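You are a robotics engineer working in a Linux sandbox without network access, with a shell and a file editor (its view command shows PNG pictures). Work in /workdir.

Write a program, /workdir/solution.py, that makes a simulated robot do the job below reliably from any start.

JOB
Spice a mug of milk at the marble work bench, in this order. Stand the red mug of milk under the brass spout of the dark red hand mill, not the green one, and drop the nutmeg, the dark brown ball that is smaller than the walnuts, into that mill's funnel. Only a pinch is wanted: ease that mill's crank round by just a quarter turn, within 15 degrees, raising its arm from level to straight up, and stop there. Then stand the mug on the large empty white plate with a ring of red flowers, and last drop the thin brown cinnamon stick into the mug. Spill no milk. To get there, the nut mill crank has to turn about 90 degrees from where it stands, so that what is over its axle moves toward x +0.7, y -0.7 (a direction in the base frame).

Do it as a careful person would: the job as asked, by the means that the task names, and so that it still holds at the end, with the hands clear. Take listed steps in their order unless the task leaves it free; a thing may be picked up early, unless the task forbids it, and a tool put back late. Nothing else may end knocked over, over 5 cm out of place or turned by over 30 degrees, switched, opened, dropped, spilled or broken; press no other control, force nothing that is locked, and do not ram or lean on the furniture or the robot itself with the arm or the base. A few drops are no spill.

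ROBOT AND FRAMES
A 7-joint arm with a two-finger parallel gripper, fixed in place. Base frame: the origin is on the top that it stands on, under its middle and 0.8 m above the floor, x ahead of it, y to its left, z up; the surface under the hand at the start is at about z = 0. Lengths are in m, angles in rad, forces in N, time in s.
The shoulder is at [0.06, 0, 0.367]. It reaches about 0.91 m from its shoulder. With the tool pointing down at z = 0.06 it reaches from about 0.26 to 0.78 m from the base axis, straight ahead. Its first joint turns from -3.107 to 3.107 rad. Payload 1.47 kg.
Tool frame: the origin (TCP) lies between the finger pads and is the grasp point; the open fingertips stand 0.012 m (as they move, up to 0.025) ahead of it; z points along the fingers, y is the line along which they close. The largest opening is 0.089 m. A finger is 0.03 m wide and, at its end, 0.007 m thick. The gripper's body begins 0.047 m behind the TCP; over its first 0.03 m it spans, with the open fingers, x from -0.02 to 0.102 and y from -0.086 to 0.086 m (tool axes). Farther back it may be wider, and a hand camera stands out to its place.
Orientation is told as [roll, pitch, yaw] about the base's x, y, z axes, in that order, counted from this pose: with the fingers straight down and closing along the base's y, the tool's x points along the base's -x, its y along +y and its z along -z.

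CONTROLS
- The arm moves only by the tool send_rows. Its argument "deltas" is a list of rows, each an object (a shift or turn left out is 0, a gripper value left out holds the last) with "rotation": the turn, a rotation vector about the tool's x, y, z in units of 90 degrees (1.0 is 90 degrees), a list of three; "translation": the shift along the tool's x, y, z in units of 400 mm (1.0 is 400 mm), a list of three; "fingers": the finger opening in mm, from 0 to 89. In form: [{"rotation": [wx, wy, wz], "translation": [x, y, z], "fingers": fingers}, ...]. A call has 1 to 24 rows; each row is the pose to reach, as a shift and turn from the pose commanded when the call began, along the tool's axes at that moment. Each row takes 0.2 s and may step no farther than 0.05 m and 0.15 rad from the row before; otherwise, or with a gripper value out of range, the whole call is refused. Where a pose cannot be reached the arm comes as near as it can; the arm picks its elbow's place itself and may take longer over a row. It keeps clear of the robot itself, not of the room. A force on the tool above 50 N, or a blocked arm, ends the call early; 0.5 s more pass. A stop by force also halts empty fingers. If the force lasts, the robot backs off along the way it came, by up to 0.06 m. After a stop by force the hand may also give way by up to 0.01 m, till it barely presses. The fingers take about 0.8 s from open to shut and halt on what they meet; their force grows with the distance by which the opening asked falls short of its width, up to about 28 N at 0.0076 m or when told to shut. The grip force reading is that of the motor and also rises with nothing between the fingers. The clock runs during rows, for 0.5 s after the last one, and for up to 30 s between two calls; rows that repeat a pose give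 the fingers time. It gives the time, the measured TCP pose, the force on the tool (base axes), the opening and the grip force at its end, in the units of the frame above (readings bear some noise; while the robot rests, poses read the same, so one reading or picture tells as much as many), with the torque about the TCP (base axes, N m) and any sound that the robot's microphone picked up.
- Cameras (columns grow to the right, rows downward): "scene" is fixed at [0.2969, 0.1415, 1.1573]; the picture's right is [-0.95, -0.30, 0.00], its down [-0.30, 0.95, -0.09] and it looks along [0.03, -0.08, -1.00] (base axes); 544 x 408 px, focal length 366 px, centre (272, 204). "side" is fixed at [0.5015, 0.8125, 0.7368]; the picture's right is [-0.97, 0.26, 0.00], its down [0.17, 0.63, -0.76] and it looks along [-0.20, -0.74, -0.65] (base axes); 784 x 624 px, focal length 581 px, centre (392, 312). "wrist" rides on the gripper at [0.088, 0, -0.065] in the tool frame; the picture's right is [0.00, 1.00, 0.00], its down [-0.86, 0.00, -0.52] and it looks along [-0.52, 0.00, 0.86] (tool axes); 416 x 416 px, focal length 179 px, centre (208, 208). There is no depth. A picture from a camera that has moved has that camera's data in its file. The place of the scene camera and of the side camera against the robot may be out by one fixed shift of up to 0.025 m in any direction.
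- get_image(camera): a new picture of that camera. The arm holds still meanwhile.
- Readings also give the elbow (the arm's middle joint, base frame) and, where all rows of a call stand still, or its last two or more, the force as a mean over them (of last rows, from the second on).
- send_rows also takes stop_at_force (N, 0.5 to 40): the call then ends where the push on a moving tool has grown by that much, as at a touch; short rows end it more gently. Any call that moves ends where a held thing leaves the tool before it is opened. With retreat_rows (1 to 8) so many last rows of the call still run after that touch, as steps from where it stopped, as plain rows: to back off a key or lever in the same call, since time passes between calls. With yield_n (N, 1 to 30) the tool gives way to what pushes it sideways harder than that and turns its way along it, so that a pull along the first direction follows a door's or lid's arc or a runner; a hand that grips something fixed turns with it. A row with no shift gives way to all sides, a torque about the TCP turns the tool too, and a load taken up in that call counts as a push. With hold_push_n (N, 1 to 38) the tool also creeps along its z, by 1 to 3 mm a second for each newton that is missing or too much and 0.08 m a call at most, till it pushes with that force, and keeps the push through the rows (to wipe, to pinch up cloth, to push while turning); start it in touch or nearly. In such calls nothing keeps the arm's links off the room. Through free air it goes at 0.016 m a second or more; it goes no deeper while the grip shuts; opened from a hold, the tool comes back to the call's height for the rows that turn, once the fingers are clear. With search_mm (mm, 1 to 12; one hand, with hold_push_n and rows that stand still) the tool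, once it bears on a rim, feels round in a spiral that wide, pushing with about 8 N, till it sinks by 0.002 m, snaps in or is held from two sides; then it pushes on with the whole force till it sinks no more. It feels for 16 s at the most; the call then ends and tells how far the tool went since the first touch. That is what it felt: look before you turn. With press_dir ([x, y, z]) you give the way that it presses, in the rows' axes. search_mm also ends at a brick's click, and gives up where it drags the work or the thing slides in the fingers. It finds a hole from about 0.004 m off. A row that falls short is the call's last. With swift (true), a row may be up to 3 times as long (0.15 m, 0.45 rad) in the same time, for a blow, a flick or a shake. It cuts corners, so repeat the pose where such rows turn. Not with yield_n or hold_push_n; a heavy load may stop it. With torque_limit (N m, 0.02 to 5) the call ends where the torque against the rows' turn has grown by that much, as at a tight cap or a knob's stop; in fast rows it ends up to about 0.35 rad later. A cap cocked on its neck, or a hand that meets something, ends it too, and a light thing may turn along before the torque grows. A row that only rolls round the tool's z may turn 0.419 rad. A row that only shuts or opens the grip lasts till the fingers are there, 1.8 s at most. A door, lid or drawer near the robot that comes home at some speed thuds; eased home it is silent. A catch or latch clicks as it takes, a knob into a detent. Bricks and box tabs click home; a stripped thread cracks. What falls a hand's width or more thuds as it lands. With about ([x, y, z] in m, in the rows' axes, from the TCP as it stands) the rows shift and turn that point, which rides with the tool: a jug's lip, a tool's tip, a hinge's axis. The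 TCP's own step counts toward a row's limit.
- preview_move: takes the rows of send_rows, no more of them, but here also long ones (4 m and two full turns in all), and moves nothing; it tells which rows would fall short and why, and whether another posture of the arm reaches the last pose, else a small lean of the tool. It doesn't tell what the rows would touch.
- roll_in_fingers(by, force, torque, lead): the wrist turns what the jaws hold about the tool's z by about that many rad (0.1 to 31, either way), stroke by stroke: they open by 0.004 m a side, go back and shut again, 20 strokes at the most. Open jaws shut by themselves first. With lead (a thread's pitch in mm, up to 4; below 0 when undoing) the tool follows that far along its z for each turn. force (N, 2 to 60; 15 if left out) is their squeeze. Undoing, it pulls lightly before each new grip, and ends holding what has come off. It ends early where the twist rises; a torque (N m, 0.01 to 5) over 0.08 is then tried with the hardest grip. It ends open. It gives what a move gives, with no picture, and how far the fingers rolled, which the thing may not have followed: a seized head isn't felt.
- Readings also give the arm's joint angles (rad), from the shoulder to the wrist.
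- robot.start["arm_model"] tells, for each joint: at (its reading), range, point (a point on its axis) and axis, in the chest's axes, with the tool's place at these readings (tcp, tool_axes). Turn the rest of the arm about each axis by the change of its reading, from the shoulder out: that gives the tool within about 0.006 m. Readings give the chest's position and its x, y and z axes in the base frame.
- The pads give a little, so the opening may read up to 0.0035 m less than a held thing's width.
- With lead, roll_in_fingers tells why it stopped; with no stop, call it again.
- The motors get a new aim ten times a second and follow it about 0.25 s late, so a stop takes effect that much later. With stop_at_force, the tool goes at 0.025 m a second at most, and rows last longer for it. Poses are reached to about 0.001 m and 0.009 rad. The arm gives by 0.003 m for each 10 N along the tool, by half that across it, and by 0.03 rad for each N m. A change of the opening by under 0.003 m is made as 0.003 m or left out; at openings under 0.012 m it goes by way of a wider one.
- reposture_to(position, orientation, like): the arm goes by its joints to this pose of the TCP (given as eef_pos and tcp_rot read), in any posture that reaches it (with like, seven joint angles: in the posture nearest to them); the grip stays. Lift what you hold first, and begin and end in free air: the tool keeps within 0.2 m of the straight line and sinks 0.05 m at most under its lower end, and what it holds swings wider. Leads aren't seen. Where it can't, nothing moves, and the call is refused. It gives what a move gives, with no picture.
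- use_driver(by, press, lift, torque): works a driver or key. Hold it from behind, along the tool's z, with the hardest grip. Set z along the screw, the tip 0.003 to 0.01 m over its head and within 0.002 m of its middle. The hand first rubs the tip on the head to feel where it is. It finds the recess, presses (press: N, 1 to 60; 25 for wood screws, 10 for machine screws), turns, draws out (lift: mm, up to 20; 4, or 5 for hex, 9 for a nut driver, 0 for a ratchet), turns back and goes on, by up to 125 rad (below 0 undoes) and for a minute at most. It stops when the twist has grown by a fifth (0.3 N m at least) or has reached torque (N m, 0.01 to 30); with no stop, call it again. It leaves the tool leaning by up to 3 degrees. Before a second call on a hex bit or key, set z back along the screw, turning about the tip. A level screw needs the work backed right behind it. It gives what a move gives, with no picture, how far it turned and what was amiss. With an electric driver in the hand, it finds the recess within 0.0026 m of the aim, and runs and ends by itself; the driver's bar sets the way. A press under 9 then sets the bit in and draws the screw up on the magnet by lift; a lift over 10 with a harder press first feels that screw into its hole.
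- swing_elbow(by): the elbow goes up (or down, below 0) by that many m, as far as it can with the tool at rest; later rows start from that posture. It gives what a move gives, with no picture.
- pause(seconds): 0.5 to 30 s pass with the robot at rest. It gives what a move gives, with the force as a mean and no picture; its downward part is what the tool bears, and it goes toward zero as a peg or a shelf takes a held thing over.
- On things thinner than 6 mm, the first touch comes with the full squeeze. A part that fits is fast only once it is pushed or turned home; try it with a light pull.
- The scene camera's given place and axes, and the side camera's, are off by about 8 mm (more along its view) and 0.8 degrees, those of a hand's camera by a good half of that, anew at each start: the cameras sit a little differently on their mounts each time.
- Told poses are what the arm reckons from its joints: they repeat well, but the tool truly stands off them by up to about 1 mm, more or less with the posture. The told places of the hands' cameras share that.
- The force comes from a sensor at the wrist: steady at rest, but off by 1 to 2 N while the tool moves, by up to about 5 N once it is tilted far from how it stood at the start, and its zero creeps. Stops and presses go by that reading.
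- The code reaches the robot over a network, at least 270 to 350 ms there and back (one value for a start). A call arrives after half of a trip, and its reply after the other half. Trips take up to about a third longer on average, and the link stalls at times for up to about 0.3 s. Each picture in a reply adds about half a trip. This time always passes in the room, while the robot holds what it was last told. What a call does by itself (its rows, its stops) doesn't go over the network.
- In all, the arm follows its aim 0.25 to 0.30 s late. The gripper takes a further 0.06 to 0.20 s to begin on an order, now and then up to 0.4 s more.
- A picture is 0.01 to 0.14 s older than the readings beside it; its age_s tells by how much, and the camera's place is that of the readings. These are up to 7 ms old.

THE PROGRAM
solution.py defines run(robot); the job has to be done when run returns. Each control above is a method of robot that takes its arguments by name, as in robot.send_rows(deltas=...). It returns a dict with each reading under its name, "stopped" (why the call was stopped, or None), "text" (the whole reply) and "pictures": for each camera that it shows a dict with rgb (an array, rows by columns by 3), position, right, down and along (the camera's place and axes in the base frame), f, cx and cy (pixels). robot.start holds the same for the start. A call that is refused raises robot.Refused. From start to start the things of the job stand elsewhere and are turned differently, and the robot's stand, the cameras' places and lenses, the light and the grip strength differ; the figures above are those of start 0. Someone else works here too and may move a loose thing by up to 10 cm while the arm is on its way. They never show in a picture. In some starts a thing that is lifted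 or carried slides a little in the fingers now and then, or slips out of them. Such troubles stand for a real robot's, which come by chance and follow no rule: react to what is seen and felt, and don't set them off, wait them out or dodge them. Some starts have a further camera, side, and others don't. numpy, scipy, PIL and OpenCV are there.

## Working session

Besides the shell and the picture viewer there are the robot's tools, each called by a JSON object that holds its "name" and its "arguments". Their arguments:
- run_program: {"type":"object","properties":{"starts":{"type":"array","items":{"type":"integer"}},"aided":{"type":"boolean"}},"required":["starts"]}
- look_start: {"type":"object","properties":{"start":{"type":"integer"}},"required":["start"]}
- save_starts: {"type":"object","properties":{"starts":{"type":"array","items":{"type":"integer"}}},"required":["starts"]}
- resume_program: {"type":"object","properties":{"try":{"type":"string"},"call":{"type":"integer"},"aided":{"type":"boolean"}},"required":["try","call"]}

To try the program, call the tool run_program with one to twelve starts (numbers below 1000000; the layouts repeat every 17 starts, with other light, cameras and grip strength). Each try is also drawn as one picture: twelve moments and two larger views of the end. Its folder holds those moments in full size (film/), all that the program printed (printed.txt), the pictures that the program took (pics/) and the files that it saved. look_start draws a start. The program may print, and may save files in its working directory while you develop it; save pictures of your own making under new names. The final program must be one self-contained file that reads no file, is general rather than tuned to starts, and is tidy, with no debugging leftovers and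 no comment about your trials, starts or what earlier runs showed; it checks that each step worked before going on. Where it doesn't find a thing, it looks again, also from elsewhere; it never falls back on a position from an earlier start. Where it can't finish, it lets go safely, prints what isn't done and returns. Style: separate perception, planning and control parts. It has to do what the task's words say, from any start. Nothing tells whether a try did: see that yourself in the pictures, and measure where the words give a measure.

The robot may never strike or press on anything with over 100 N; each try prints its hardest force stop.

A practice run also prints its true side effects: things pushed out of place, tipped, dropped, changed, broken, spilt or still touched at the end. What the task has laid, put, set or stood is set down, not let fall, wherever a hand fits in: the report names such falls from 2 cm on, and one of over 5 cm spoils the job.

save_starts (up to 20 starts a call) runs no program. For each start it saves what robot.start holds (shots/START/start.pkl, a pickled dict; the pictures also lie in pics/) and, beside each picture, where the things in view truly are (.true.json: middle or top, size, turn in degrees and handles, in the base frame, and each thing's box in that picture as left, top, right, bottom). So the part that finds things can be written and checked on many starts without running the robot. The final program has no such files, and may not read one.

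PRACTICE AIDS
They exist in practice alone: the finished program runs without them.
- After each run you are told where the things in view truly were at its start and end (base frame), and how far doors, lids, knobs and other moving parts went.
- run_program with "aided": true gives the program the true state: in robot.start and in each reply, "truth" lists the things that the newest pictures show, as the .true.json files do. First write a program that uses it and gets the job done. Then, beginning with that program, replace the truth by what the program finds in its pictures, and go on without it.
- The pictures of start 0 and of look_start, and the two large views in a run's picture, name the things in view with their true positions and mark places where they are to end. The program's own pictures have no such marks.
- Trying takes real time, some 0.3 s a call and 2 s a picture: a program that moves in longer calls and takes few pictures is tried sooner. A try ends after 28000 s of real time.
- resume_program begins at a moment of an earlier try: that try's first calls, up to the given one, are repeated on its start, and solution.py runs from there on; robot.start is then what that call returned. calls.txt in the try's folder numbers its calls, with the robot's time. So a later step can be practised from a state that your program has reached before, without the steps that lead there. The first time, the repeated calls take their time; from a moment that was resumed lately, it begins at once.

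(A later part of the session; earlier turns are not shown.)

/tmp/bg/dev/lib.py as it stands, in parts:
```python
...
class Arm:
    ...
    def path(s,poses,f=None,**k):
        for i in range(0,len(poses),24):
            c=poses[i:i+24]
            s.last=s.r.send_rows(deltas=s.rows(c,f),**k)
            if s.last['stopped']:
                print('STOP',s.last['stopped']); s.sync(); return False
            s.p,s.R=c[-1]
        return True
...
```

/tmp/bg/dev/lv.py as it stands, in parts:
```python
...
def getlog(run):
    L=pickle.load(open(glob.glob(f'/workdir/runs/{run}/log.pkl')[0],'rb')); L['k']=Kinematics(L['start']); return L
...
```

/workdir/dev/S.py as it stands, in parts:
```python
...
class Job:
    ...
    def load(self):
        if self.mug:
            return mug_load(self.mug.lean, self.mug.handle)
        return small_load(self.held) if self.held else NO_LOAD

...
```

```bash
cd /workdir; cat src/24_find.py
```

```text
# ---------------------------------------------------------------- perception: the things of the job

Thing = namedtuple("Thing", "position yaw")

MUG_RADIUS, MUG_HEIGHT, HANDLE_REACH = 0.040, 0.075, 0.071
PLATE_RADIUS, PLATE_FLOOR, PLATE_HEIGHT = 0.095, 0.006, 0.022
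SPOUT, FUNNEL_RIM, FUNNEL_FLOOR = np.array([0.105, 0.0, 0.0]), 0.275, 0.23
AXLE_HEIGHT, CRANK_RADIUS, KNOB_SIDE = 0.19, 0.085, 0.132
Small = namedtuple("Small", "name length width hue")  # hue runs from red (0) to yellow (1)
NUTMEG, CINNAMON, SMALL_MISFIT = Small("nutmeg", 0.024, 0.018, 0.505), Small("cinnamon stick", 0.070, 0.011, 0.345), 3.8
LOOSE = ("mug", "plate", NUTMEG, CINNAMON)


def hoop(centre, radius, axis=2, count=24):
    return np.asarray(centre, float) + radius * np.roll(heading(np.arange(count) * 2 * np.pi / count), axis + 1, -1)


def ball(centre, radius):
    return np.vstack([hoop(centre, radius, axis, 12) for axis in range(3)])


def knob_centre(angle):
    """The middle of the crank's wooden knob in the mill's frame; angle 0 is level, toward the spout."""
    return np.stack([CRANK_RADIUS * np.cos(angle), KNOB_SIDE + 0 * angle, AXLE_HEIGHT + CRANK_RADIUS * np.sin(angle)], -1)


def crank_parts(angle):
    knob = knob_centre(angle)
    arm = np.vstack([ball([0, 0.089, AXLE_HEIGHT], 0.005), ball([knob[0], 0.089, knob[2]], 0.005)])
    return [("brass", arm), ("wood", np.vstack([hoop(knob + [0, y, 0], r, 1, 12) for y, r in (
        (-0.035, 0.005), (-0.012, 0.0095), (0.01, 0.0115), (0.027, 0.009), (0.035, 0.005))]))]


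def mill_parts():
    """The red mill without its crank, as convex parts: (material, corner points in the mill's frame)."""
    return [
        ("red", np.array(list(itertools.product((-0.075, 0.039), (-0.057, 0.057), (0.0, 0.011))))),
        ("red", np.vstack([hoop([0, 0, 0.02], 0.021), hoop([0, 0, 0.17], 0.018)])),
        ("red", np.vstack([hoop([0, y, AXLE_HEIGHT], 0.034, 1) for y in (-0.046, 0.046)])),
        ("copper", np.vstack([hoop([0, 0, 0.222], 0.026), hoop([0, 0, FUNNEL_RIM], 0.05)])),
        ("brass", np.vstack([ball([0.03, 0, 0.172], 0.014), ball([0.098, 0, 0.146], 0.014)])),
        ("brass", np.vstack([ball([0.098, 0, 0.146], 0.014), hoop([0.105, 0, 0.124], 0.013)])),
        ("brass", np.vstack([hoop([0, y, AXLE_HEIGHT], 0.013, 1) for y in (0.046, 0.075)])),
    ]


def mug_body(position):
    return position + np.vstack([hoop([0, 0, 0.001], 0.034, 2, 36), hoop([0, 0, 0.071], 0.0385, 2, 36)])


def mug_solids(position):
    return [mug_body(position), position + np.vstack([hoop([0, 0, z], MUG_RADIUS, 2, 36) for z in (0.0722, 0.0738)])]


def hull_of(view, points):
    """Indices of the points on the outline, anticlockwise, and all the points' pixels."""
    pixels = view.project(points).astype(np.float32)
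    return cv2.convexHull(pixels, returnPoints=False)[:, 0], pixels


def covered(pixels, outline, margin):
    side = np.roll(outline, -1, 0) - outline
    side = side / (np.linalg.norm(side, axis=1, keepdims=True) + 1e-6)
    offset = pixels[..., None, :] - outline
    return (side[:, 0] * offset[..., 1] - side[:, 1] * offset[..., 0] > -margin).all(-1)


def outline_of(view, solids, spacing=0.005):
    """Points in space along the joint outline of convex solids, and the outward normal in the picture at each."""
    hulls, points, normals = [hull_of(view, s) for s in solids], [np.zeros((0, 3))], [np.zeros((0, 2))]
    for k, (solid, (order, pixels)) in enumerate(zip(solids, hulls)):
        if pixels.min() <= -1e3:
            continue
        corners = solid[np.append(order, order[0])]
        way = np.append(0, np.cumsum(np.linalg.norm(np.diff(corners, axis=0), axis=1)))
        line = np.column_stack([np.interp(np.arange(0, way[-1], spacing), way, c) for c in corners.T])
        drawn = view.project(line)
        along = np.roll(drawn, -1, 0) - np.roll(drawn, 1, 0)
        free = np.ones(len(line), bool)
        for j, (other_order, other) in enumerate(hulls):
            if j != k:
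                free &= ~covered(drawn, other[other_order], 0.2)
        points.append(line[free])
        normals.append((along[:, ::-1] * [1, -1] / (np.linalg.norm(along, axis=1, keepdims=True) + 1e-9))[free])
    return np.vstack(points), np.vstack(normals)


def edge_support(view, points, normals, reach, tint=None):
    """How much darker the picture is just inside an outline than just outside, and what is in sight.

    A step in `tint`, a map of the thing's colour, counts as well: it tells the thing's edge from a shadow's.
    """
    pixels = view.project(points)

    def step(image, reach):
        return view.at_pixels(image, pixels - reach * normals) - view.at_pixels(image, pixels + reach * normals)

    seen = view.at_pixels(view.seen, pixels) > 0.99
    return (np.tanh(step(view.ink, reach) / 0.6) + (0 if tint is None else step(tint, max(reach, 1.5)))) * seen, seen


def fit_outline(views, frame, solids, stages, material=None):
    """Shift and turn a frame until the solids' outline lies on the pictures' edges. Also gives the share that does."""
    tints = [material and 1.5 * view.colour(material) for view in views]
    for shift, swing in stages:
        steps = np.linspace(-1, 1, 9)
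        trials = np.array(list(itertools.product(shift * steps, shift * steps, swing * steps if swing else [0.0])))
        score, hits, total = 0, 0, 0
        for view, tint in zip(views, tints):
            points, normals = outline_of(view, [frame.to_base(s) for s in solids])
            if len(points):
                moved = (points - frame.origin) @ np.swapaxes(turn(2, trials[:, 2]), 1, 2) + frame.origin
                reach = max(0.8, 0.25 * shift / view.pixel_size(frame.origin))
                support, seen = edge_support(view, moved + trials[:, None] * [1, 1, 0], normals, reach, tint)
                score, hits, total = score + support.sum(1), hits + (support > 0.15).sum(1), total + seen.sum(1)
        if np.min(total) < 20:
            return frame, 0.0
        best = np.argmax(score)
        frame = Frame(frame.origin[:2] + trials[best, :2], frame.yaw + trials[best, 2])
    return frame, hits[best] / total[best]


def mosaic(views, grid, height, image_of, slope=1.6):
    """The mean of the views' maps, laid flat at a height, and how many views see each cell."""
    total, count = np.zeros(grid.shape, np.float32), np.zeros(grid.shape, np.float32)
    for view in views:
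        values, seen = view.sample(grid.points + height * UP, image_of(view))
        seen &= steep_enough(view, grid.points + height * UP, slope)
        total, count = total + values * seen, count + seen
    return total / np.maximum(count, 1), count


def ring_mean(values, count, cell, inner, outer, sector=None):
    """The mean of a map over a ring (or over one quarter of it) round every cell, and the share that was seen."""
    x, y = cell * np.mgrid[(slice(-int(outer / cell) - 1, int(outer / cell) + 2),) * 2]
    kernel = np.clip(np.minimum(np.hypot(x, y) - inner, outer - np.hypot(x, y)) / cell + 0.5, 0, 1)
    if sector is not None:
        kernel = kernel * (np.abs(wrap(np.arctan2(y, x) - sector * np.pi / 2)) <= np.pi / 4)
    seen = (count > 0).astype(np.float32)
    total, share = [cv2.filter2D(m, -1, kernel / kernel.sum(), borderType=cv2.BORDER_CONSTANT) for m in (values * seen, seen)]
    return total / np.maximum(share, 0.3), share


def peaks(score, grid, floor, apart, most):
    score, found = score.copy(), []
    while len(found) < most and score.max() > floor:
        found.append(grid.point(np.unravel_index(score.argmax(), score.shape)))
        score[grid.near(found[-1], apart)] = floor
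    return found


def around(point, reach, cell):
    return Grid(Frame(point, 0.0), (-reach, -reach), (reach, reach), cell)


def mill_likeness(view, colours, frame, slack):
    """How well the mill's colours match a picture, allowing for a camera that is `slack` off; None if unseen."""
    parts = [(name, frame.to_base(points)) for name, points in mill_parts() + crank_parts(0.0)]
    parts.sort(key=lambda part: -np.linalg.norm(part[1].mean(0) - view.position))
    corners = view.project(np.vstack([p for _, p in parts]))
    if corners.min() <= -1e3:
        return None
    scale, names = min(1.0, view.pixel_size(frame.origin) / 0.004), list(colours)
    pad = int(slack / view.pixel_size(frame.origin + AXLE_HEIGHT * UP) * scale) + 1
    low = corners.min(0)
    size = np.minimum(np.ceil((corners.max(0) - low) * scale).astype(int) + 1, 400)
    labels = np.zeros(size[::-1], np.uint8)
    for name, points in parts:
        order, pixels = hull_of(view, points)
        cv2.fillConvexPoly(labels, np.int32((pixels[order] - low) * scale * 8), names.index(name) + 1, shift=3)
    window = np.array([[scale, 0, pad - scale * low[0]], [0, scale, pad - scale * low[1]]])
    crop = lambda image: cv2.warpAffine(image, window, tuple(int(n) for n in size + 2 * pad))
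    seen, match, weight = crop(view.seen), 0, 0
    for k, name in enumerate(names):
        mask = np.float32((labels == k + 1) * (0.5 if name == "wood" else 1.0) / max(12, np.sum(labels == k + 1)))
        match = match + cv2.matchTemplate(crop(colours[name]) * seen, mask, cv2.TM_CCORR)
        weight = weight + cv2.matchTemplate(seen, mask, cv2.TM_CCORR)
    best = np.unravel_index(np.argmax(match - 0.3 * weight), match.shape)
    return match[best], weight[best]


def spot_mill(views):
    """The red mill's rough frame, from pictures whose cameras may be a few centimetres off."""
    colours = [{name: v.colour(name) for name in ("red", "copper", "brass", "wood")} for v in views]
    grid, votes = around(np.zeros(3), 1.0, 0.01), []
    for view, maps in zip(views, colours):
        funnel, body = [mosaic([view], grid, z, lambda _: blurred(maps[name], 1.5), 4)[0] for name, z in (("copper", 0.25), ("red", 0.12))]
        votes.append(blurred(funnel, 2) * (0.3 + np.minimum(blurred(body, 5), 0.2) * 3.5))

    def likeness(frame, slack):
        found = [mill_likeness(v, c, frame, 0.01 if v.in_hand else slack) for v, c in zip(views, colours)]
        match, weight = np.sum([f for f in found if f] + [(0, 1.0)], 0)
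        return match / weight

    spots = peaks(np.sum(votes, 0) * ~grid.near(np.zeros(3), 0.25), grid, 0.15, 0.04, 10)
    frames = [Frame(p, yaw) for p in spots for yaw in np.arange(16) * np.pi / 8]
    frames = sorted(frames, key=lambda f: -likeness(f, 0.04))[:3]
    for step, slack in ((0.02, 0.035), (0.01, 0.03), (0.01, 0.025), (0.005, 0.02)):
        moves = np.vstack([np.zeros(3), np.eye(3), -np.eye(3)]) * [step, step, 9 * step]
        frames = [max((Frame(f.origin[:2] + m[:2], f.yaw + m[2]) for m in moves), key=lambda g: likeness(g, slack)) for f in frames]
    best = max(frames, key=lambda f: likeness(f, 0.02), default=None)
    return best if best and likeness(best, 0.025) > 0.3 else None


def fit_mill(views, frame):
    solids = [points for _, points in mill_parts() + crank_parts(0.0)]
    views = [v for v in views if np.linalg.norm(v.position - frame.origin) < 0.75]
    frame, share = fit_outline(views, frame, solids, ((0.03, 0.2), (0.012, 0.08), (0.005, 0.03), (0.002, 0.012)))
    return frame if share > 0.5 else None


def crank_angle(views, mill, expected):
    """The angle at which the crank's arm and knob show best, or None. Of two that look alike, the nearer is taken."""
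    angles, scores, tints = np.radians(np.arange(-60, 150, 2)), [], [view.colour("warm") for view in views]
    for angle in angles:
        solids, total, count = [mill.to_base(p) for _, p in crank_parts(angle)], 0, 0
        for view, tint in zip(views, tints):
            points, normals = outline_of(view, solids, 0.004)
            if len(points):
                support, seen = edge_support(view, points, normals, 1.0, tint)
                total, count = total + support.sum(), count + seen.sum()
        scores.append(total / (count + 20) - 0.25 * np.clip(abs(angle - expected) - 0.3, 0, 0.8))
    return angles[np.argmax(scores)] if max(scores) > 0.3 else None


def thick_red(view):
    """The red in a picture, widened so that a thin rim counts."""
    return cv2.dilate(view.colour("red"), disc(2))


def fit_mug(views, position):
    """The mug's foot, by the outline of its body and rim, from a guess that is good to a centimetre."""
    stages = (0.012, 0), (0.004, 0), (0.0012, 0)
    frame, share = fit_outline(views, Frame(position, 0.0), mug_solids(position[2] * UP), stages, "red")
    found = frame.origin + position[2] * UP
    wall = [v.sample(found + hoop([0, 0, 0.07], 0.038), thick_red(v)) for v in views]
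    red = sum(r[s].sum() for r, s in wall) / max(1, sum(s.sum() for _, s in wall))
    return found if share > 0.72 and red > 0.5 else None


def mug_sag(view, foot):
    """How far the held mug has slid down from where its foot should be."""
    sags, reach, tint = np.arange(-0.006, 0.045, 0.002), 0.003 / view.pixel_size(foot), 0.8 * view.colour("red")
    scores = [edge_support(view, *outline_of(view, mug_solids(foot - sag * UP)), reach, tint)[0].sum() for sag in sags]
    return sags[np.argmax(scores - 20 * np.abs(sags))]


def mug_handle(views, position):
    """The direction of the black handle: a dark streak that stands out from the rim."""
    angles, score = np.radians(np.arange(0, 360, 2)), 0
    out, across = heading(angles)[:, None], heading(angles + np.pi / 2)[:, None]
    curve = np.array([[0.047, 0.062], [0.054, 0.062], [0.061, 0.058], [0.066, 0.050], [0.066, 0.038], [0.060, 0.026]])
    points = position + out * curve[:, :1] + curve[:, 1:] * UP
    for view in views:
        order, pixels = hull_of(view, mug_body(position))
        (middle, seen), (left, _), (right, _) = [view.sample(points + s * 0.009 * across, view.dark) for s in (0, 1, -1)]
        seen &= ~covered(view.project(points), pixels[order], 0.002 / view.pixel_size(position))
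        score = score + np.sum(seen * np.clip(middle - np.maximum(left, right), 0, 0.8), 1)
    return angles[np.argmax(score)] if np.max(score) > 0.8 else None


def quarters(values, count, cell, inner, outer):
    """The means of a map over the four quarters of a ring round every cell, the lowest first."""
    return np.sort([ring_mean(values, count, cell, inner, outer, k)[0] for k in range(4)], 0)


def find_mug(views, grid, floor=0.0):
    """The mug by its red wall round the white milk."""
    red, count = mosaic(views, grid, floor + 0.07, thick_red)
    rim, beyond = quarters(red, count, grid.cell, 0.034, 0.040), quarters(red, count, grid.cell, 0.046, 0.06)
    milk = ring_mean(red, count, grid.cell, 0, 0.015)[0]
    for guess in peaks(rim.mean(0) + rim[1] - beyond[:3].mean(0) - 0.4 * milk, grid, 0.15, 0.015, 5):
        close = [v for v in views if steep_enough(v, guess, 1.6)]
        position = fit_mug(close, guess + floor * UP)
        if position is not None:
            return Thing(position, mug_handle(close, position))
    return None


def find_plate(views, grid):
    """The plate by its ring of red flowers round a white well, in which the mug may stand."""
    red, count = mosaic(views, grid, 0.017, lambda v: ramp(v.rosy - np.maximum(v.golden, 0), 0.03, 0.3), 3.0)
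    pale = mosaic(views, grid, 0.012, lambda v: ramp(v.ink, 0.8, 0.3), 3.0)[0]
    flowers, share = quarters(red, count, grid.cell, 0.068, 0.081), ring_mean(red, count, grid.cell, 0.068, 0.081)[1]
    inside, outside = [quarters(red, count, grid.cell, *radii) for radii in ((0.056, 0.064), (0.095, 0.103))]
    score = np.minimum(flowers[:3].mean(0), 2 * flowers[1]) - inside[:3].mean(0) - outside.mean(0)
    score *= (quarters(pale, count, grid.cell, 0.05, 0.064)[2] > 0.5) & (share > 0.5)
    found = peaks(blurred(score, 0.8), grid, 0.08, 0.1, 1)
    return Thing(found[0], 0.0) if found else None


def blob_misfit(kind, blob, maps, grid):
    """How unlike a kind of small thing a patch of the maps is (in standard deviations), and its long direction."""
    warm, golden, dark, seen = maps
    spread, axes = np.linalg.eigh(np.cov(grid.frame.axes[:2, :2] @ np.argwhere(blob).T * grid.cell))
    width, length = 4 * np.sqrt(np.maximum(spread, 1e-9))
    away, peak = ndimage.distance_transform_edt(~blob) * grid.cell, np.percentile(warm[blob], 85)
    core, halo = blob & (warm > 0.7 * peak), (away > 0.004) & (away < 0.014)
    faults = [np.log(length / (0.9 * kind.length)) / 0.14, np.log(width / (0.9 * kind.width)) / 0.14,
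              (golden[core].mean() / warm[core].mean() - kind.hue) / 0.035,
              min(dark[core].mean() - np.median(dark[halo]) - 0.45, 0) / 0.08,
              min(blob.sum() * grid.cell ** 2 / (np.pi / 4 * width * length) - 0.99, 0) / 0.03,
              min(peak - 0.36, 0) / 0.04, min(np.mean(warm[halo] > 0.4 * peak) / 0.12, 2),
              np.mean(~seen[halo & (away < 0.008)]) / 0.08]
    return np.linalg.norm(faults), np.arctan2(axes[1, 1], axes[0, 1])


def find_small(views, grid, kind, floor=0.0):
    """All solid, dark brown things of the kind's size, shape and hue, with their misfits."""
    level, pad, found = floor + kind.width / 2, int(0.014 / grid.cell), []
    (warm, count), (golden, _), (dark, _), (ink, _) = [mosaic(views, grid, level, image) for image in (
        lambda v: np.clip(v.rosy + v.golden, 0, 1), lambda v: v.golden, lambda v: v.dark, lambda v: v.ink)]
    for patches in ((warm > 0.13) & (ink > 0.25), (warm > 0.25) & (dark > 0.2)):
        labels = ndimage.label(patches)[0]
        for label, box in enumerate(ndimage.find_objects(labels), 1):
            box = tuple(slice(s.start - pad, s.stop + pad) for s in box)
            if any(s.start < 0 or s.stop > size for s, size in zip(box, grid.shape)):
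                continue
            blob = labels[box] == label
            blob &= warm[box] > 0.45 * np.percentile(warm[box][blob], 85)
            if 0.3 < blob.sum() * grid.cell ** 2 / (kind.length * kind.width) < 1.6:
                misfit, yaw = blob_misfit(kind, blob, (warm[box], golden[box], dark[box], count[box] > 0), grid)
                found.append((misfit, Thing(grid.points[box][blob].mean(0) + level * UP, yaw)))
    return [(misfit, thing) for misfit, thing in found if misfit < SMALL_MISFIT]


def funnel_filled(before, after, mill):
    """Whether a patch as large as the nutmeg has changed on the funnel's floor between two like views."""
    grid, level = around(mill.origin, 0.04, 0.001), (FUNNEL_FLOOR + NUTMEG.width / 2) * UP
    (first, first_seen), (second, second_seen) = [v.sample(grid.points + level) for v in (before, after)]
    change, floor = np.log((second + 0.05) / (first + 0.05)), grid.near(mill.origin, 0.03) & first_seen & second_seen
    if not floor.any():
        return False
    change = np.linalg.norm(blurred(change - np.median(change[floor], 0), 1), axis=-1)
    return cv2.erode(change * floor, disc(3)).max() > 0.15
```

```bash
cd /workdir; sed -n 92,126p runs/012_start61/calls.txt | cut -c1-100; ls runs/012_start61/pics | grep png | tail -62 | head -30 | tr '\n' ' '; cat > /tmp/sh61.py <<'E'
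import glob,json
from PIL import Image,ImageDraw
import sys
run=sys.argv[1]; a,b=int(sys.argv[2]),int(sys.argv[3])
fs=[f for f in sorted(glob.glob(f'/workdir/runs/{run}/pics/*_wrist.png')) if a<=int(f.split('/')[-1][:3])<=b]
W=4; im=Image.new('RGB',(416*W,416*((len(fs)+W-1)//W)))
for i,f in enumerate(fs):
    p=Image.open(f).convert('RGB'); ImageDraw.Draw(p).text((5,5),f.split('/')[-1][:3],fill=(0,255,0)); im.paste(p,(416*(i%W),416*(i//W)))
    j=json.load(open(f[:-3]+'json')); print(f[-13:],j.get('position'))
im.save('/workdir/v/m.png')
E
python3 /tmp/sh61.py 012_start61 152 182
```

```text
92 181.3 s send_rows
93 181.8 s get_image
94 183.6 s send_rows
95 183.9 s get_image
96 185.8 s send_rows
97 186.0 s get_image
98 187.9 s send_rows
99 188.2 s get_image
100 190.0 s send_rows
101 190.3 s get_image
102 192.2 s send_rows
103 192.4 s get_image
104 194.3 s send_rows
105 194.6 s get_image
106 196.6 s send_rows
107 196.8 s get_image
108 198.7 s send_rows
109 199.0 s get_image
110 200.8 s send_rows
111 202.1 s pause
112 202.4 s get_image
113 204.2 s send_rows
114 205.5 s pause
115 205.8 s get_image
116 207.6 s send_rows
117 208.9 s pause
118 209.2 s get_image
119 210.4 s send_rows
120 211.7 s pause
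121 213.1 s pause
122 214.3 s send_rows
123 216.6 s send_rows
124 217.6 s send_rows
125 221.0 s reposture_to
126 222.1 s reposture_to
075_wrist.png 081_wrist.png 085_wrist.png 089_wrist.png 099_wrist.png 103_wrist.png 109_wrist.png 111_wrist.png 113_wrist.png 116_wrist.png 118_wrist.png 120_wrist.png 122_wrist.png 124_wrist.png 127_wrist.png 129_wrist.png 131_wrist.png 133_wrist.png 136_wrist.png 140_wrist.png 143_wrist.png 153_wrist.png 156_wrist.png 158_wrist.png 160_wrist.png 163_wrist.png 165_wrist.png 167_wrist.png 171_wrist.png 173_wrist.png 153_wrist.png [0.4105, 0.294, 0.267]
156_wrist.png [0.4258, 0.1988, 0.2667]
158_wrist.png [0.4397, 0.1861, 0.3554]
160_wrist.png [0.3795, 0.2638, 0.3551]
163_wrist.png [0.3861, 0.1736, 0.3553]
165_wrist.png [0.3319, 0.3984, 0.3558]
167_wrist.png [0.4001, 0.2523, 0.2676]
171_wrist.png [0.6045, 0.1865, 0.1104]
173_wrist.png [0.6012, 0.2773, 0.2071]
175_wrist.png [0.4488, 0.1805, 0.3563]
177_wrist.png [0.4584, 0.1716, 0.2669]
181_wrist.png [0.5611, 0.0755, 0.1099]
```

```bash
cd /workdir; python3 /tmp/sh61.py 012_start61 109 153; ls runs/012_start61/pics | grep png | tr '\n' ' ' | sed 's/_wrist.png//g'; sed -n 1,92p runs/012_start61/calls.txt | grep get_image | awk '{printf "%s ", $1}'
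```

```text
109_wrist.png [0.4843, -0.07, 0.0565]
111_wrist.png [0.4695, -0.0402, 0.0567]
113_wrist.png [0.4566, -0.0101, 0.0561]
116_wrist.png [0.4545, -0.0056, 0.0838]
118_wrist.png [0.462, 0.0312, 0.0835]
120_wrist.png [0.4751, 0.0651, 0.0847]
122_wrist.png [0.4886, 0.0974, 0.0834]
124_wrist.png [0.5029, 0.1253, 0.0858]
127_wrist.png [0.5142, 0.1512, 0.0838]
129_wrist.png [0.526, 0.1726, 0.0844]
131_wrist.png [0.535, 0.1919, 0.0844]
133_wrist.png [0.5406, 0.2083, 0.0852]
136_wrist.png [0.5435, 0.2224, 0.0838]
140_wrist.png [0.5413, 0.2372, 0.0836]
143_wrist.png [0.5376, 0.2487, 0.0836]
153_wrist.png [0.4105, 0.294, 0.267]
000_scene.png 000_side.png 000 003 005 008 010 013 015 018 020 023 029 032 034 037 039 041 044 047 050 052 060 062 075 081 085 089 099 103 109 111 113 116 118 120 122 124 127 129 131 133 136 140 143 153 156 158 160 163 165 167 171 173 175 177 181 183 185 187 190 193 195 197 200 204 206 208 210 213 215 218 220 223 225 227 229 234 236 238 240 243 247 249 251 253 2 4 6 8 10 12 14 16 18 23 25 27 29 31 33 35 38 40 42 48 50 60 65 68 71 79 82 87 89 91 
```

View /workdir/v/m.png

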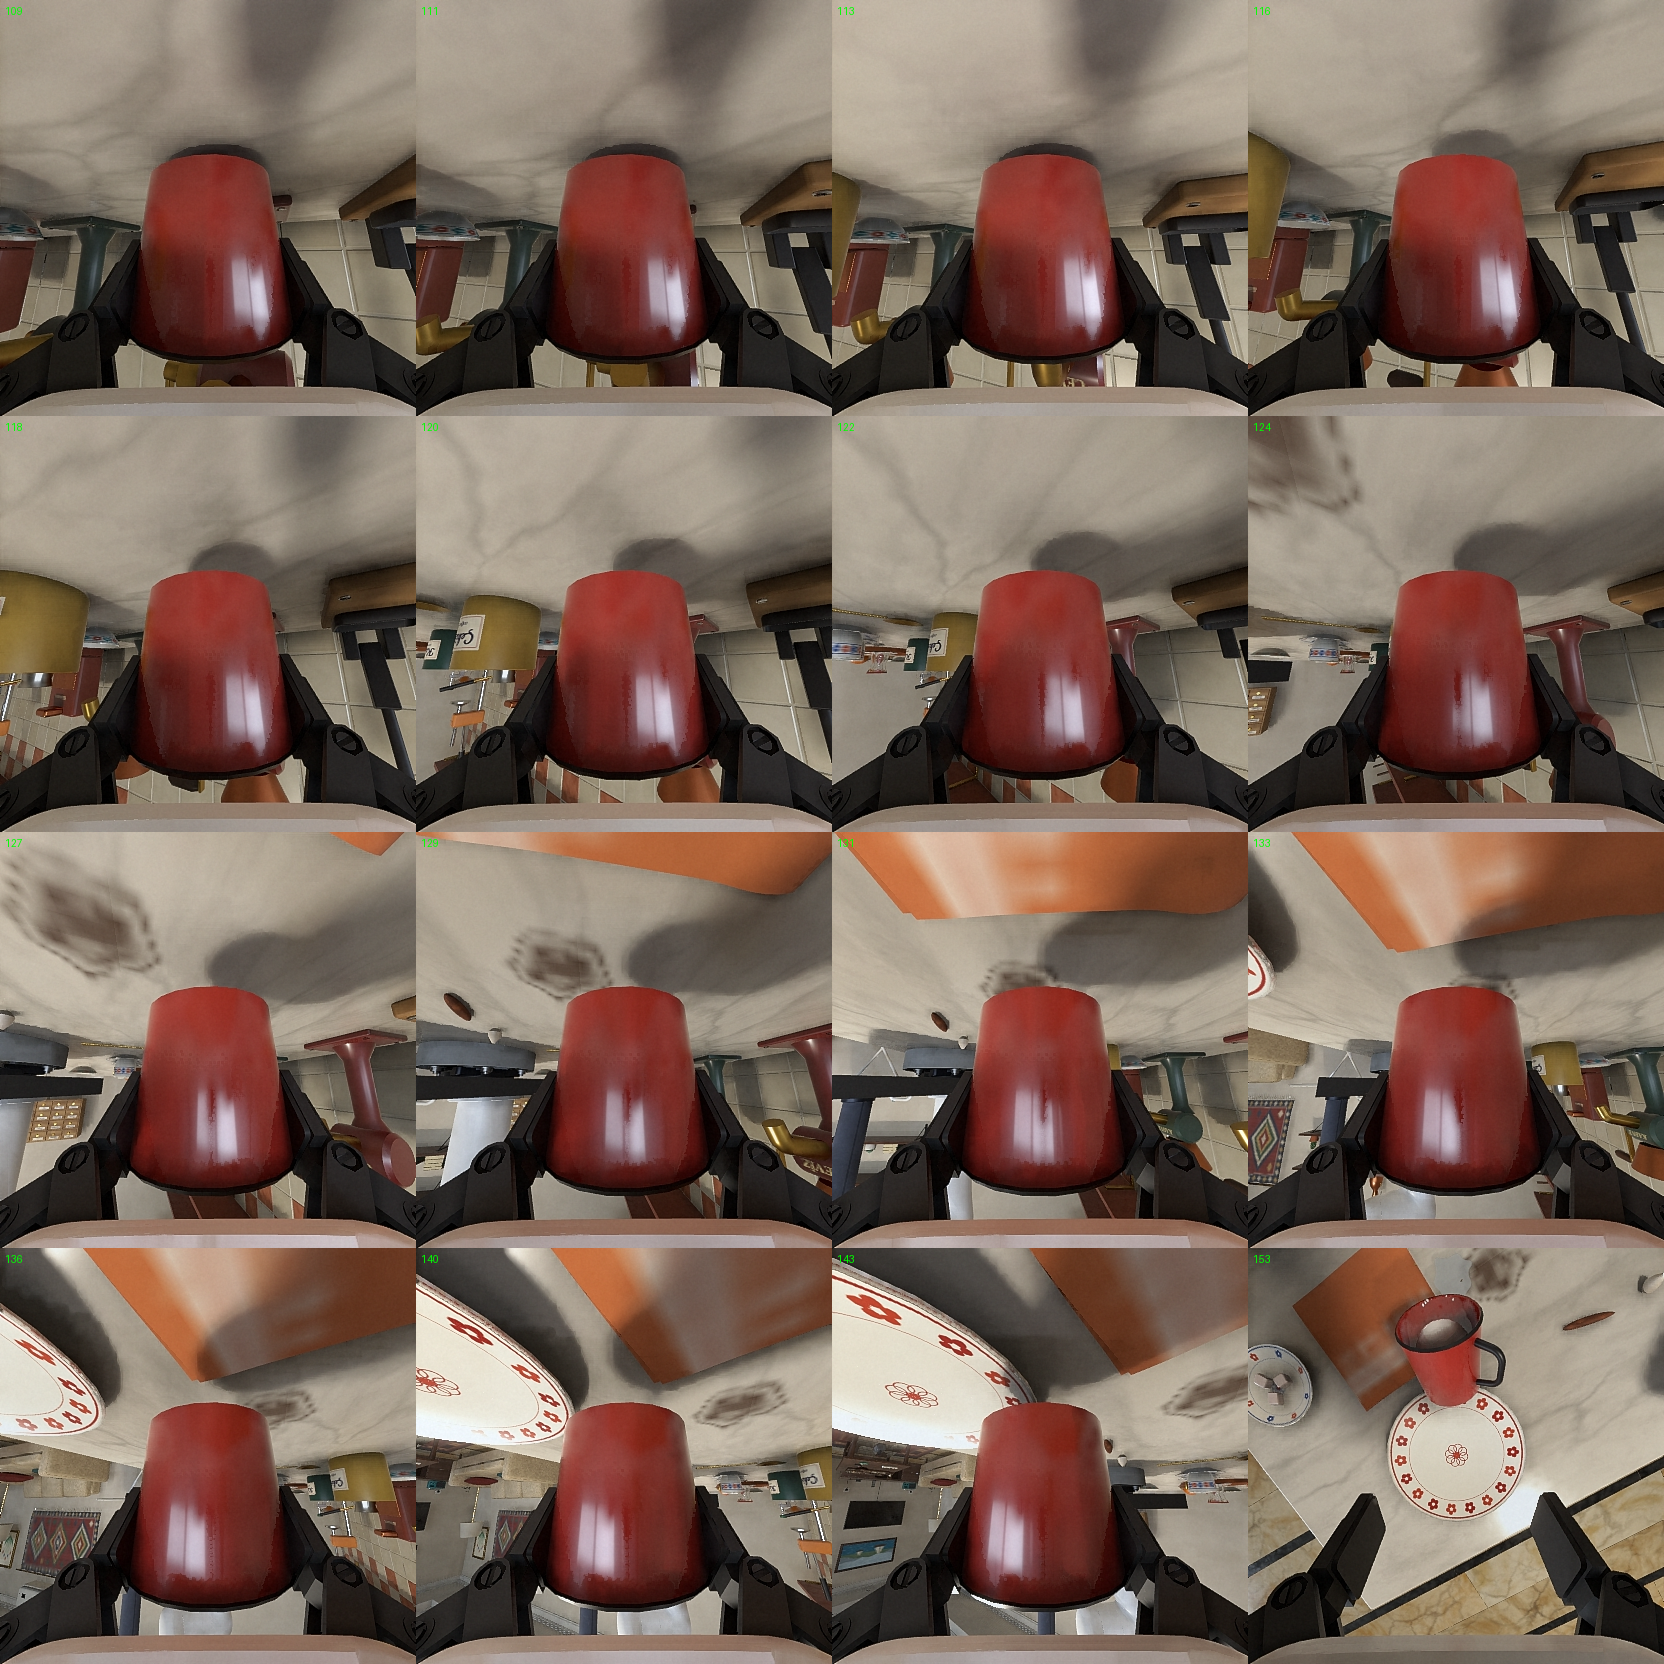

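```bash
cd /workdir; export OMP_NUM_THREADS=1 OPENBLAS_NUM_THREADS=1; cat > /tmp/fz.py <<'E'
import sys,glob,pickle,numpy as np
for run in sorted(glob.glob('/workdir/runs/01[12]_*/log.pkl')+glob.glob('/workdir/runs/009_*/log.pkl')):
    L=pickle.load(open(run,'rb')) if 0 else None
    sys.path.insert(0,'/workdir/dev')
    from lv import getlog
    L=getlog(run.split('/')[-2]); out=[]
    for c in L['calls']:
        if 'reply' not in c or c['name']=='get_image': continue
        w=c['where']; r=c['reply']; f=(r.get('mean force') or r['ft_force'])[2]
        if 'feel' in w and 'take_mug' in w and 'carry' not in w: out.append(f'\n   U{f:.1f}|')
        elif 'set_mug_down' in w:
            if 'feel' in w: out.append(f'D{f:.1f}@{1000*r["eef_pos"][2]:.0f}')
        elif 'carry' in w: out.append(('p' if c['name']=='pause' else '')+f'{f:.1f}')
    print(run.split('/')[-2],' '.join(out))
E
timeout 200 python3 /tmp/fz.py | cut -c1-330
```

```text
009_start34 
   U-0.7| -2.6 -3.3 -2.7 -2.9 -2.6 -2.8 -2.4 -2.5 -2.4 -2.7 -2.2 D-2.5@56 
   U-0.3| -2.9 -2.7 -2.6 -2.6 -2.8 -2.7 -2.7 -2.6 -2.7 -2.6 -2.5 -2.4 -2.6 -2.7 -2.5 -2.6 -2.7 -2.5 -2.7 D-2.6@63
009_start35 
   U-0.4| -3.0 -2.9 -2.8 -2.7 -2.6 -2.5 -2.6 -2.3 -2.3 -2.3 -2.4 D-2.3@57 
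   U0.0| -2.5 -2.3 -2.4 -2.5 -2.4 -2.1 -2.3 -2.2 -2.2 D-2.2@56
009_start37 
   U0.0| -2.6 -2.3 -2.4 0.1 p0.1 
   U-0.3| -2.5 -2.3 -2.4 -2.5 -2.3 -2.3 -2.4 -2.1 -2.1 -2.1 -2.2 -2.4 -2.4 -2.2 -1.9 -2.4 -2.2 -2.3 -1.9 -2.2 D-2.1@56 
   U0.0| -2.3 -2.3 -2.1 -2.1 -2.1 -2.0 -2.2 -2.2 -2.2 -1.9 -2.2 -2.0 -2.3 -2.1 -2.2 -2.3 -2.0 -2.1 -2.2 D-2.2@62
009_start38 
   U0.3| -2.5 -2.2 -2.2 -2.5 -2.7 -2.8 -2.9 -2.9 -3.1 -2.9 -3.1 -3.3 -3.1 -3.2 -3.1 -3.0 -3.5 -3.2 D-3.2@57
009_start39 
   U-0.1| -2.9 -2.8 -3.0 -2.8 3.0 p6.9 
   U-0.2| -2.9 -2.6 -2.8 -2.9 -2.8 -2.6 -2.8 D-2.7@65 D-2.7@65 
   U-0.3| -2.5 -2.5 -2.6 -2.9 -2.9 -2.7 -2.5 -2.7 -2.8 D-2.7@56 
   U0.0| -2.5 -2.3 -2.2 -2.5 -2.5 -2.4 -2.7 -2.5 -2.4 -2.2 -2.2 -2.4 -2.3 -2.5 -2.3 -2.2 -2.0 -2.1 -1.8 -2.2 -2.1 -2.1 -1.8 D-1.9@64
009_start41 
   U-0.1| -2.3 -2.2 -2.3 -2.1 -2.2 -2.2 -2.4 -2.2 -2.1 -2.1 -2.1 -2.0 -2.1 -2.2 D-2.0@57 
   U-0.1| -2.3 D-2.0@56 
   U0.3| -2.2 -2.2 -2.3 -2.3 -2.3 -2.1 -2.0 -2.1 -2.3 D-1.4@58 
   U0.2| -2.3 -2.3 -2.3 -2.6 -2.4 -2.3 -2.5 -2.0 -2.3 -2.2 -2.4 -2.5 -2.6 -2.4 -2.5 -2.5 -2.5 -2.5 D-2.4@62
009_start44 
   U0.0| -2.4 -2.9 -1.9 -2.5 -2.2 -2.4 -2.4 -2.6 D-1.3@56 
   U-0.2| -2.6 -2.2 -2.3 -2.4 -2.5 -2.5 -2.4 -2.3 D-2.2@56 
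   U0.1| -2.2 -2.2 -2.4 -2.4 -2.4 -1.9 -2.1 -2.4 D-2.3@57 
   U0.1| -2.2 -1.8 -2.3 -2.4 -2.3 -2.1 -2.1 -1.9 -2.0 -2.0 -2.2 -1.9 -2.3 -2.2 -2.3 -2.2 -2.0 -2.4 -2.2 -2.3 D-2.0@63
009_start45 
   U-0.4| -2.4 -2.4 -2.6 -2.6 -2.7 -2.5 -2.5 -2.4 -2.4 -2.3 -2.3 -2.4 D-2.3@56
009_start46 
   U0.1| -2.4 -2.3 -1.8 -2.1 -2.4 -2.4 -2.4 -2.1 -2.2 -2.2 -2.3 -2.5 -2.2 -2.4 D-2.0@56 
   U0.2| -2.2 -2.4 -2.2 -2.3 -2.2 -2.1 -2.3 D-2.1@56 
   U0.0| -2.2 -2.7 -2.4 -2.2 -2.4 -2.5 -2.5 -2.4 -2.3 D-1.2@57 
   U-0.1| -2.9 -2.7 -2.5 -2.6 -2.5 -2.5 -2.4 -2.5 -2.5 -2.4 -2.4 -2.4 -2.5 -2.4 -2.2 -2.2 -2.2 -2.2 -2.3 -2.4 -2.1 D-1.7@63
009_start47 
   U-0.2| -2.8 -2.8 -2.5 -2.9 -2.8 -2.7 -2.7 -2.8 -2.7 -2.9 D-3.0@56 
   U-0.2| -2.7 -2.8 -2.7 -2.8 -2.9 -2.5 -2.9 -2.7 -3.2 -3.0 -2.9 -3.2 -3.4 -3.1 -3.2 -3.1 -3.3 -3.3 -3.5 -3.2 -3.4 -3.6 -3.7 -3.4 D-3.2@63
009_start48 
   U-0.2| -2.3 -2.6 -2.5 -2.2 -2.3 -2.3 -2.2 -2.3 -2.1 -2.2 -2.2 -2.3 -2.0 -2.1 -2.2 -2.2 -2.2 -2.1 -2.2 D-2.1@60 D-2.2@60 
   U0.1| -2.4 -2.4 -2.2 -2.3 -2.2 -2.4 -2.1 -2.2 -2.4 -2.1 -2.1 -2.2 -2.3 -2.0 -2.2 -2.0 -2.2 -2.0 -2.3 -2.1 -2.2 -2.3 -2.3 -2.3 -2.3 D-2.0@63
009_start49 
   U-0.1| -2.5 -2.4 -2.4 -2.5 -2.4 -2.8 -2.3 -2.5 -2.6 -2.7 -2.8 -2.5 D-2.6@60 D-2.5@58 
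   U-0.3| -2.6 -2.6 -2.4 -3.0 -2.7 -2.3 -2.6 -2.6 -2.5 -2.5 -2.4 D-2.0@56 
   U-0.2| -2.6 -2.5 -2.6 D0.1@57 
   U-0.3| -2.8 -2.7 -2.7 -2.6 -2.7 -2.7 -2.4 -2.7 -2.6 -2.7 -2.5 -2.7 -2.7 -2.6 -2.7 -2.7 -2.6 -2.6 -2.7 D-2.5@63
011_start36 
   U0.7| -2.1 -2.1 -2.5 -3.0 -2.9 -3.4 -3.9 -3.9 -3.7 -3.9 -3.7 -3.9 -3.7 -3.6 -3.8 -3.7 -3.7 -3.6 -3.4 -3.4 -3.5 -3.3 -3.1 -3.1 -3.2 -3.7 -4.0 -4.4 -4.2 -4.3 -4.6 -4.2 -4.3 -4.0 -4.2 -4.1 -4.4 -4.1 -3.9 -3.9 -3.9 -4.1 -4.6 -4.4 -4.2 -4.4 -4.1 -4.2 -4.4 -4.4 -4.0 D-3.1@141 D-4.3@140
011_start40 
   U0.4| -2.0 -2.2 -1.9 -2.0 -1.7 -2.0 -2.3 -1.7 -1.5 -1.7 D-1.6@56 
   U0.5| -1.8 -2.0 -2.0 -1.8 -2.0 -1.7 -1.9 -1.9 -2.1 -1.9 -1.6 -1.6 -1.9 -1.8 -1.5 -1.4 -1.7 -1.5 -1.3 D-1.8@64
011_start42 
   U-0.1| -2.6 -2.4 -2.5 -2.5 -2.6 -2.5 -2.6 -2.2 -2.3 -2.4 -2.3 D-2.3@57 
   U0.0| -2.4 -2.3 -2.3 -2.5 -2.3 -2.3 -2.2 -2.2 -2.0 -2.0 -2.1 -2.0 -1.8 -2.0 -1.9 -2.0 -1.8 -2.0 -1.8 -1.8 -1.7 D-1.6@62
011_start43 
   U0.3| -2.3 -2.3 -2.1 -1.8 -2.1 -1.8 -2.0 -2.0 -1.9 -1.9 -1.9 -1.7 -2.1 -2.0 D-0.5@56 
   U0.6| -1.9 -1.7 -1.8 -1.8 -1.8 -1.6 -1.7 -1.8 -2.0 -1.6 -2.0 -1.6 -1.9 -2.0 -1.8 -1.7 -1.9 -1.7 -1.8 -1.8 -2.5 -2.1 -1.9 D-1.9@63
011_start50 
   U-0.7| -2.6 -2.8 -2.8 -2.6 -2.7 -2.4 -2.7 -2.6 -2.7 -2.8 -2.8 -2.3 -2.7 -2.8 -2.5 -2.6 -2.6 -2.1 -2.5 D-2.1@56 
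   U-0.1| -2.6 -2.5 -2.7 -2.5 -2.7 -2.3 -2.7 -2.6 -2.4 -2.3 -2.5 -2.5 -2.4 -2.5 -2.4 -2.3 -2.4 -2.5 -2.4 D-2.3@63
011_start51 
   U-0.5| -3.3 -2.5 -3.0 -2.5 -2.7 -2.6 -2.7 -2.7 -2.7 -2.0 -2.5 D-2.5@56 
   U-0.1| -2.3 -2.2 -2.7 -2.7 -2.3 -2.7 -2.6 -2.0 -2.3 -2.6 -2.6 -2.4 -2.3 -2.2 -2.2 -2.9 -2.3 -2.4 -1.9 -2.2 -2.4 D-2.7@62
011_start52 
   U1.8| -0.6 -0.4 -0.4 -0.4 -0.6 -0.7 -0.9 -0.7 -1.0 -1.0 -1.2 -1.3 -1.1 D-1.2@59 D-1.2@58 
   U0.9| -1.5 -1.4 -1.4 -1.6 -1.6 -1.7 -1.9 -1.9 -2.0 -2.2 -2.0 -2.2 -2.6 -2.7 -2.7 -2.5 -2.8 -2.6 -2.8 -2.8 -2.8 D-2.7@63
011_start53 
011_start55 
   U-0.2| -2.3 -2.5 -2.1 -2.3 -2.5 -2.5 -2.5 -2.4 -2.4 -2.3 -2.4 -2.4 -2.4 -2.4 -2.3 -2.3 -2.4 -2.3 D-2.3@60 D-2.3@60 
   U0.1| -2.3 -2.2 -2.2 -2.5 -2.5 -2.3 -2.2 -2.3 -2.3 -2.3 -2.1 -2.0 -2.1 -2.0 -2.1 -2.1 -2.2 -2.1 -2.1 -2.0 -2.4 -2.1 -2.1 -2.1 D-2.1@62
011_start62 
   U-0.3| -2.6 -2.4 -2.4 -2.4 -2.6 -2.5 -2.2 -2.7 -2.4 -2.8 -2.4 -2.7 D-2.2@57 
   U-0.3| -2.6 -2.6 -2.7 -3.0 -2.8 -2.5 -3.0 -2.7 -2.9 -2.8 -2.9 -2.8 -2.5 -2.9 -2.9 -2.7 -3.2 -2.4 -2.6 -2.8 -2.2 -2.8 -2.5 -2.5 D-1.9@62
012_start104 
   U0.4| -1.9 -2.0 -1.9 -2.1 -2.1 -1.6 -2.4 -1.6 -2.0 -2.0 -1.9 -1.7 -2.0 -2.0 -2.0 -1.9 -1.9 -2.3 -2.5 -1.8 -2.3 -2.1 -2.6 -2.6 -2.1 -2.5 -2.2 -2.4 -2.4 -2.1 -2.0 -2.1 -2.1 -2.0 -2.3 -2.4 -2.8 D-2.5@70 
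   U0.8| -2.4 -1.8 -1.7 -2.0 -1.9 -1.8 -2.0 -1.5 -2.1 -2.1 -2.1 -2.6 -2.4 -2.2 -2.4 -2.2 -2.4 -2.2 -2.4 -2.1 -1.7 -2.6 -2.1 -1.9 -1.4 -1.5 -1.7 -1.5 -1.4 -1.4 -1.7 -1.4 -1.4 -0.8 -1.6 -0.9 -1.4 -1.2 -0.8 -1.4 -1.3 -1.3 -0.9 -1.4 -1.5 -1.4 -1.8 D-1.9@75 D-1.7@73
012_start54 
   U0.5| -2.0 -1.9 -2.0 -2.3 -2.5 -2.7 -2.9 -3.0 -3.1 -3.3 -3.6 -3.4 -3.5 -3.3 -3.0 -3.2 -2.9 -2.6 -2.6 -2.5 -2.5 -2.5 D-1.2@58 
   U-0.5| -3.0 -2.8 -2.8 -3.3 -3.1 -2.9 -2.7 -2.5 -2.6 -2.6 -2.6 -2.8 -2.1 -2.5 -2.5 -2.4 -2.4 -2.4 -2.5 D-2.2@65 D-1.3@65
012_start56 
   U0.2| -2.1 -2.2 -2.5 -2.1 -2.3 -2.2 -2.3 -2.1 -2.3 -2.4 -2.2 -2.3 D-2.1@57 
   U-0.1| -2.2 -2.0 -2.4 -2.3 -2.5 -2.1 -2.1 -2.5 -2.3 -2.2 -2.3 -2.3 -2.3 -2.2 -2.4 -2.3 -2.3 -2.3 -2.2 -2.3 -2.4 -2.0 -2.4 D-2.1@63
012_start57 
   U-0.1| -2.8 -2.6 -2.3 -2.7 -2.6 -2.9 -2.5 -2.4 -2.5 -2.6 D-2.6@56 
   U-0.1| -2.5 -2.7 -2.3 -2.7 -2.6 -2.7 -2.7 -2.5 -2.6 -2.6 -2.4 -2.4 -2.3 -2.2 -2.3 -2.3 -2.3 -2.5 -2.6 D0.1@63
012_start58 
   U-0.2| -2.5 -2.8 -2.6 -2.4 -2.5 -2.7 -2.2 -2.5 -3.0 -2.5 -2.4 D-2.5@56 
   U0.0| -2.3 -2.5 -2.3 -2.7 -2.3 -2.5 -2.3 -2.5 -2.3 -2.6 -2.5 -2.5 -2.4 -2.2 -2.7 -2.5 -2.4 -2.7 D-2.3@62
012_start63 
   U-0.4| -2.7 -2.4 -2.7 -2.4 -2.6 -2.4 -2.5 -2.4 -2.6 -2.4 -2.6 -2.5 -2.4 -2.2 -2.3 -2.2 D-2.2@58 
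   U-0.3| -2.5 -2.3 -2.2 -2.2 -2.5 -2.6 -2.7 -2.6 -2.6 -2.7 -2.5 -2.8 -2.6 -2.7 -2.5 -2.4 -2.3 -2.4 -2.4 -2.2 -2.4 -2.7 D-1.8@61
012_start64 
   U-0.2| -2.7 -2.4 -2.4 -2.4 -2.7 -2.4 -2.2 -2.4 -2.5 -2.3 D-2.3@56 
   U0.1| -2.5 -2.5 -2.4 -2.9 -2.6 -2.6 -2.6 -2.8 -2.8 -2.6 -2.8 -2.6 -2.8 -2.6 -2.7 -2.7 -2.7 -2.8 -2.6 -2.5 -2.4 -2.3 -2.6 -2.7 D-2.1@62
012_start65 
   U0.0| -2.3 -2.0 -2.2 -2.2 -2.1 -1.9 -1.9 -1.9 -1.7 -1.7 -1.7 -1.5 -1.5 -1.6 -1.4 -1.9 -1.3 -1.5 -1.2 D-1.5@57 
   U0.8| -1.5 -1.5 -1.6 -1.3 -1.7 -1.4 -1.6 -1.4 -1.9 -1.5 -1.8 -2.0 -1.7 -2.1 -1.9 -1.9 -1.9 -2.0 -2.5 -2.0 -2.5 -2.1 -2.3 D-2.0@62
012_start66 
   U0.3| -2.3 -2.1 -2.3 -2.2 -2.0 -2.2 -2.2 -2.2 -2.0 -2.3 -2.1 -2.1 -2.0 -1.9 D-2.1@59 
   U0.1| -2.2 -2.4 -2.1 -2.4 -2.1 -2.2 -1.9 -2.3 -2.2 -2.1 -2.2 -2.3 -2.1 -2.1 -2.1 -2.2 -2.2 -2.4 -2.2 -2.2 D-2.1@62
012_start70 
   U0.3| -2.0 -2.1 -1.8 -2.0 -2.3 -2.9 -2.5 -2.7 -2.8 -3.2 -3.4 -3.3 -3.9 -3.7 -3.9 -4.0 -4.0 -3.9 -3.7 -3.7 -3.6 -3.7 -3.7 -3.6 -3.6 -3.8 -3.4 -3.6 -3.1 -3.3 -3.2 -3.3 -3.3 -3.1 D-3.4@61 D-3.1@60 
   U0.1| -2.4 -2.3 -2.4 -2.3 -2.4 -2.4 -2.3 -2.4 -2.4 -2.0 -2.1 -2.2 -2.0 -2.1 -1.9 -2.0 -2.0 -1.9 -1.9 -1.7 -2.0 -1.7 -1.8 -1.9 -1.9 -2.0 -2.1 -2.1 -2.2 -2.1 -2.1 -2.1 -1.9 -2.0 -2.2 -2.0 -1.9 -1.9 D-2.0@65 D-1.9@65
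012_start87 
   U0.5| -1.8 -1.9 -1.7 -1.8 -2.1 -1.9 -1.6 -2.0 -1.9 -1.8 -2.0 -1.9 -1.8 -1.9 -2.1 -1.7 -1.7 -1.3 -1.8 -1.9 -2.0 -2.1 -2.5 -2.5 -2.3 -2.3 -2.4 -2.5 -2.1 -2.1 -2.4 -1.9 -1.9 -2.2 -1.7 D-2.1@66 D-1.6@66 
   U0.4| -0.2 p1.2 
   U0.9| -1.6 -1.5 -1.8 -1.7 -2.0 -1.6
```

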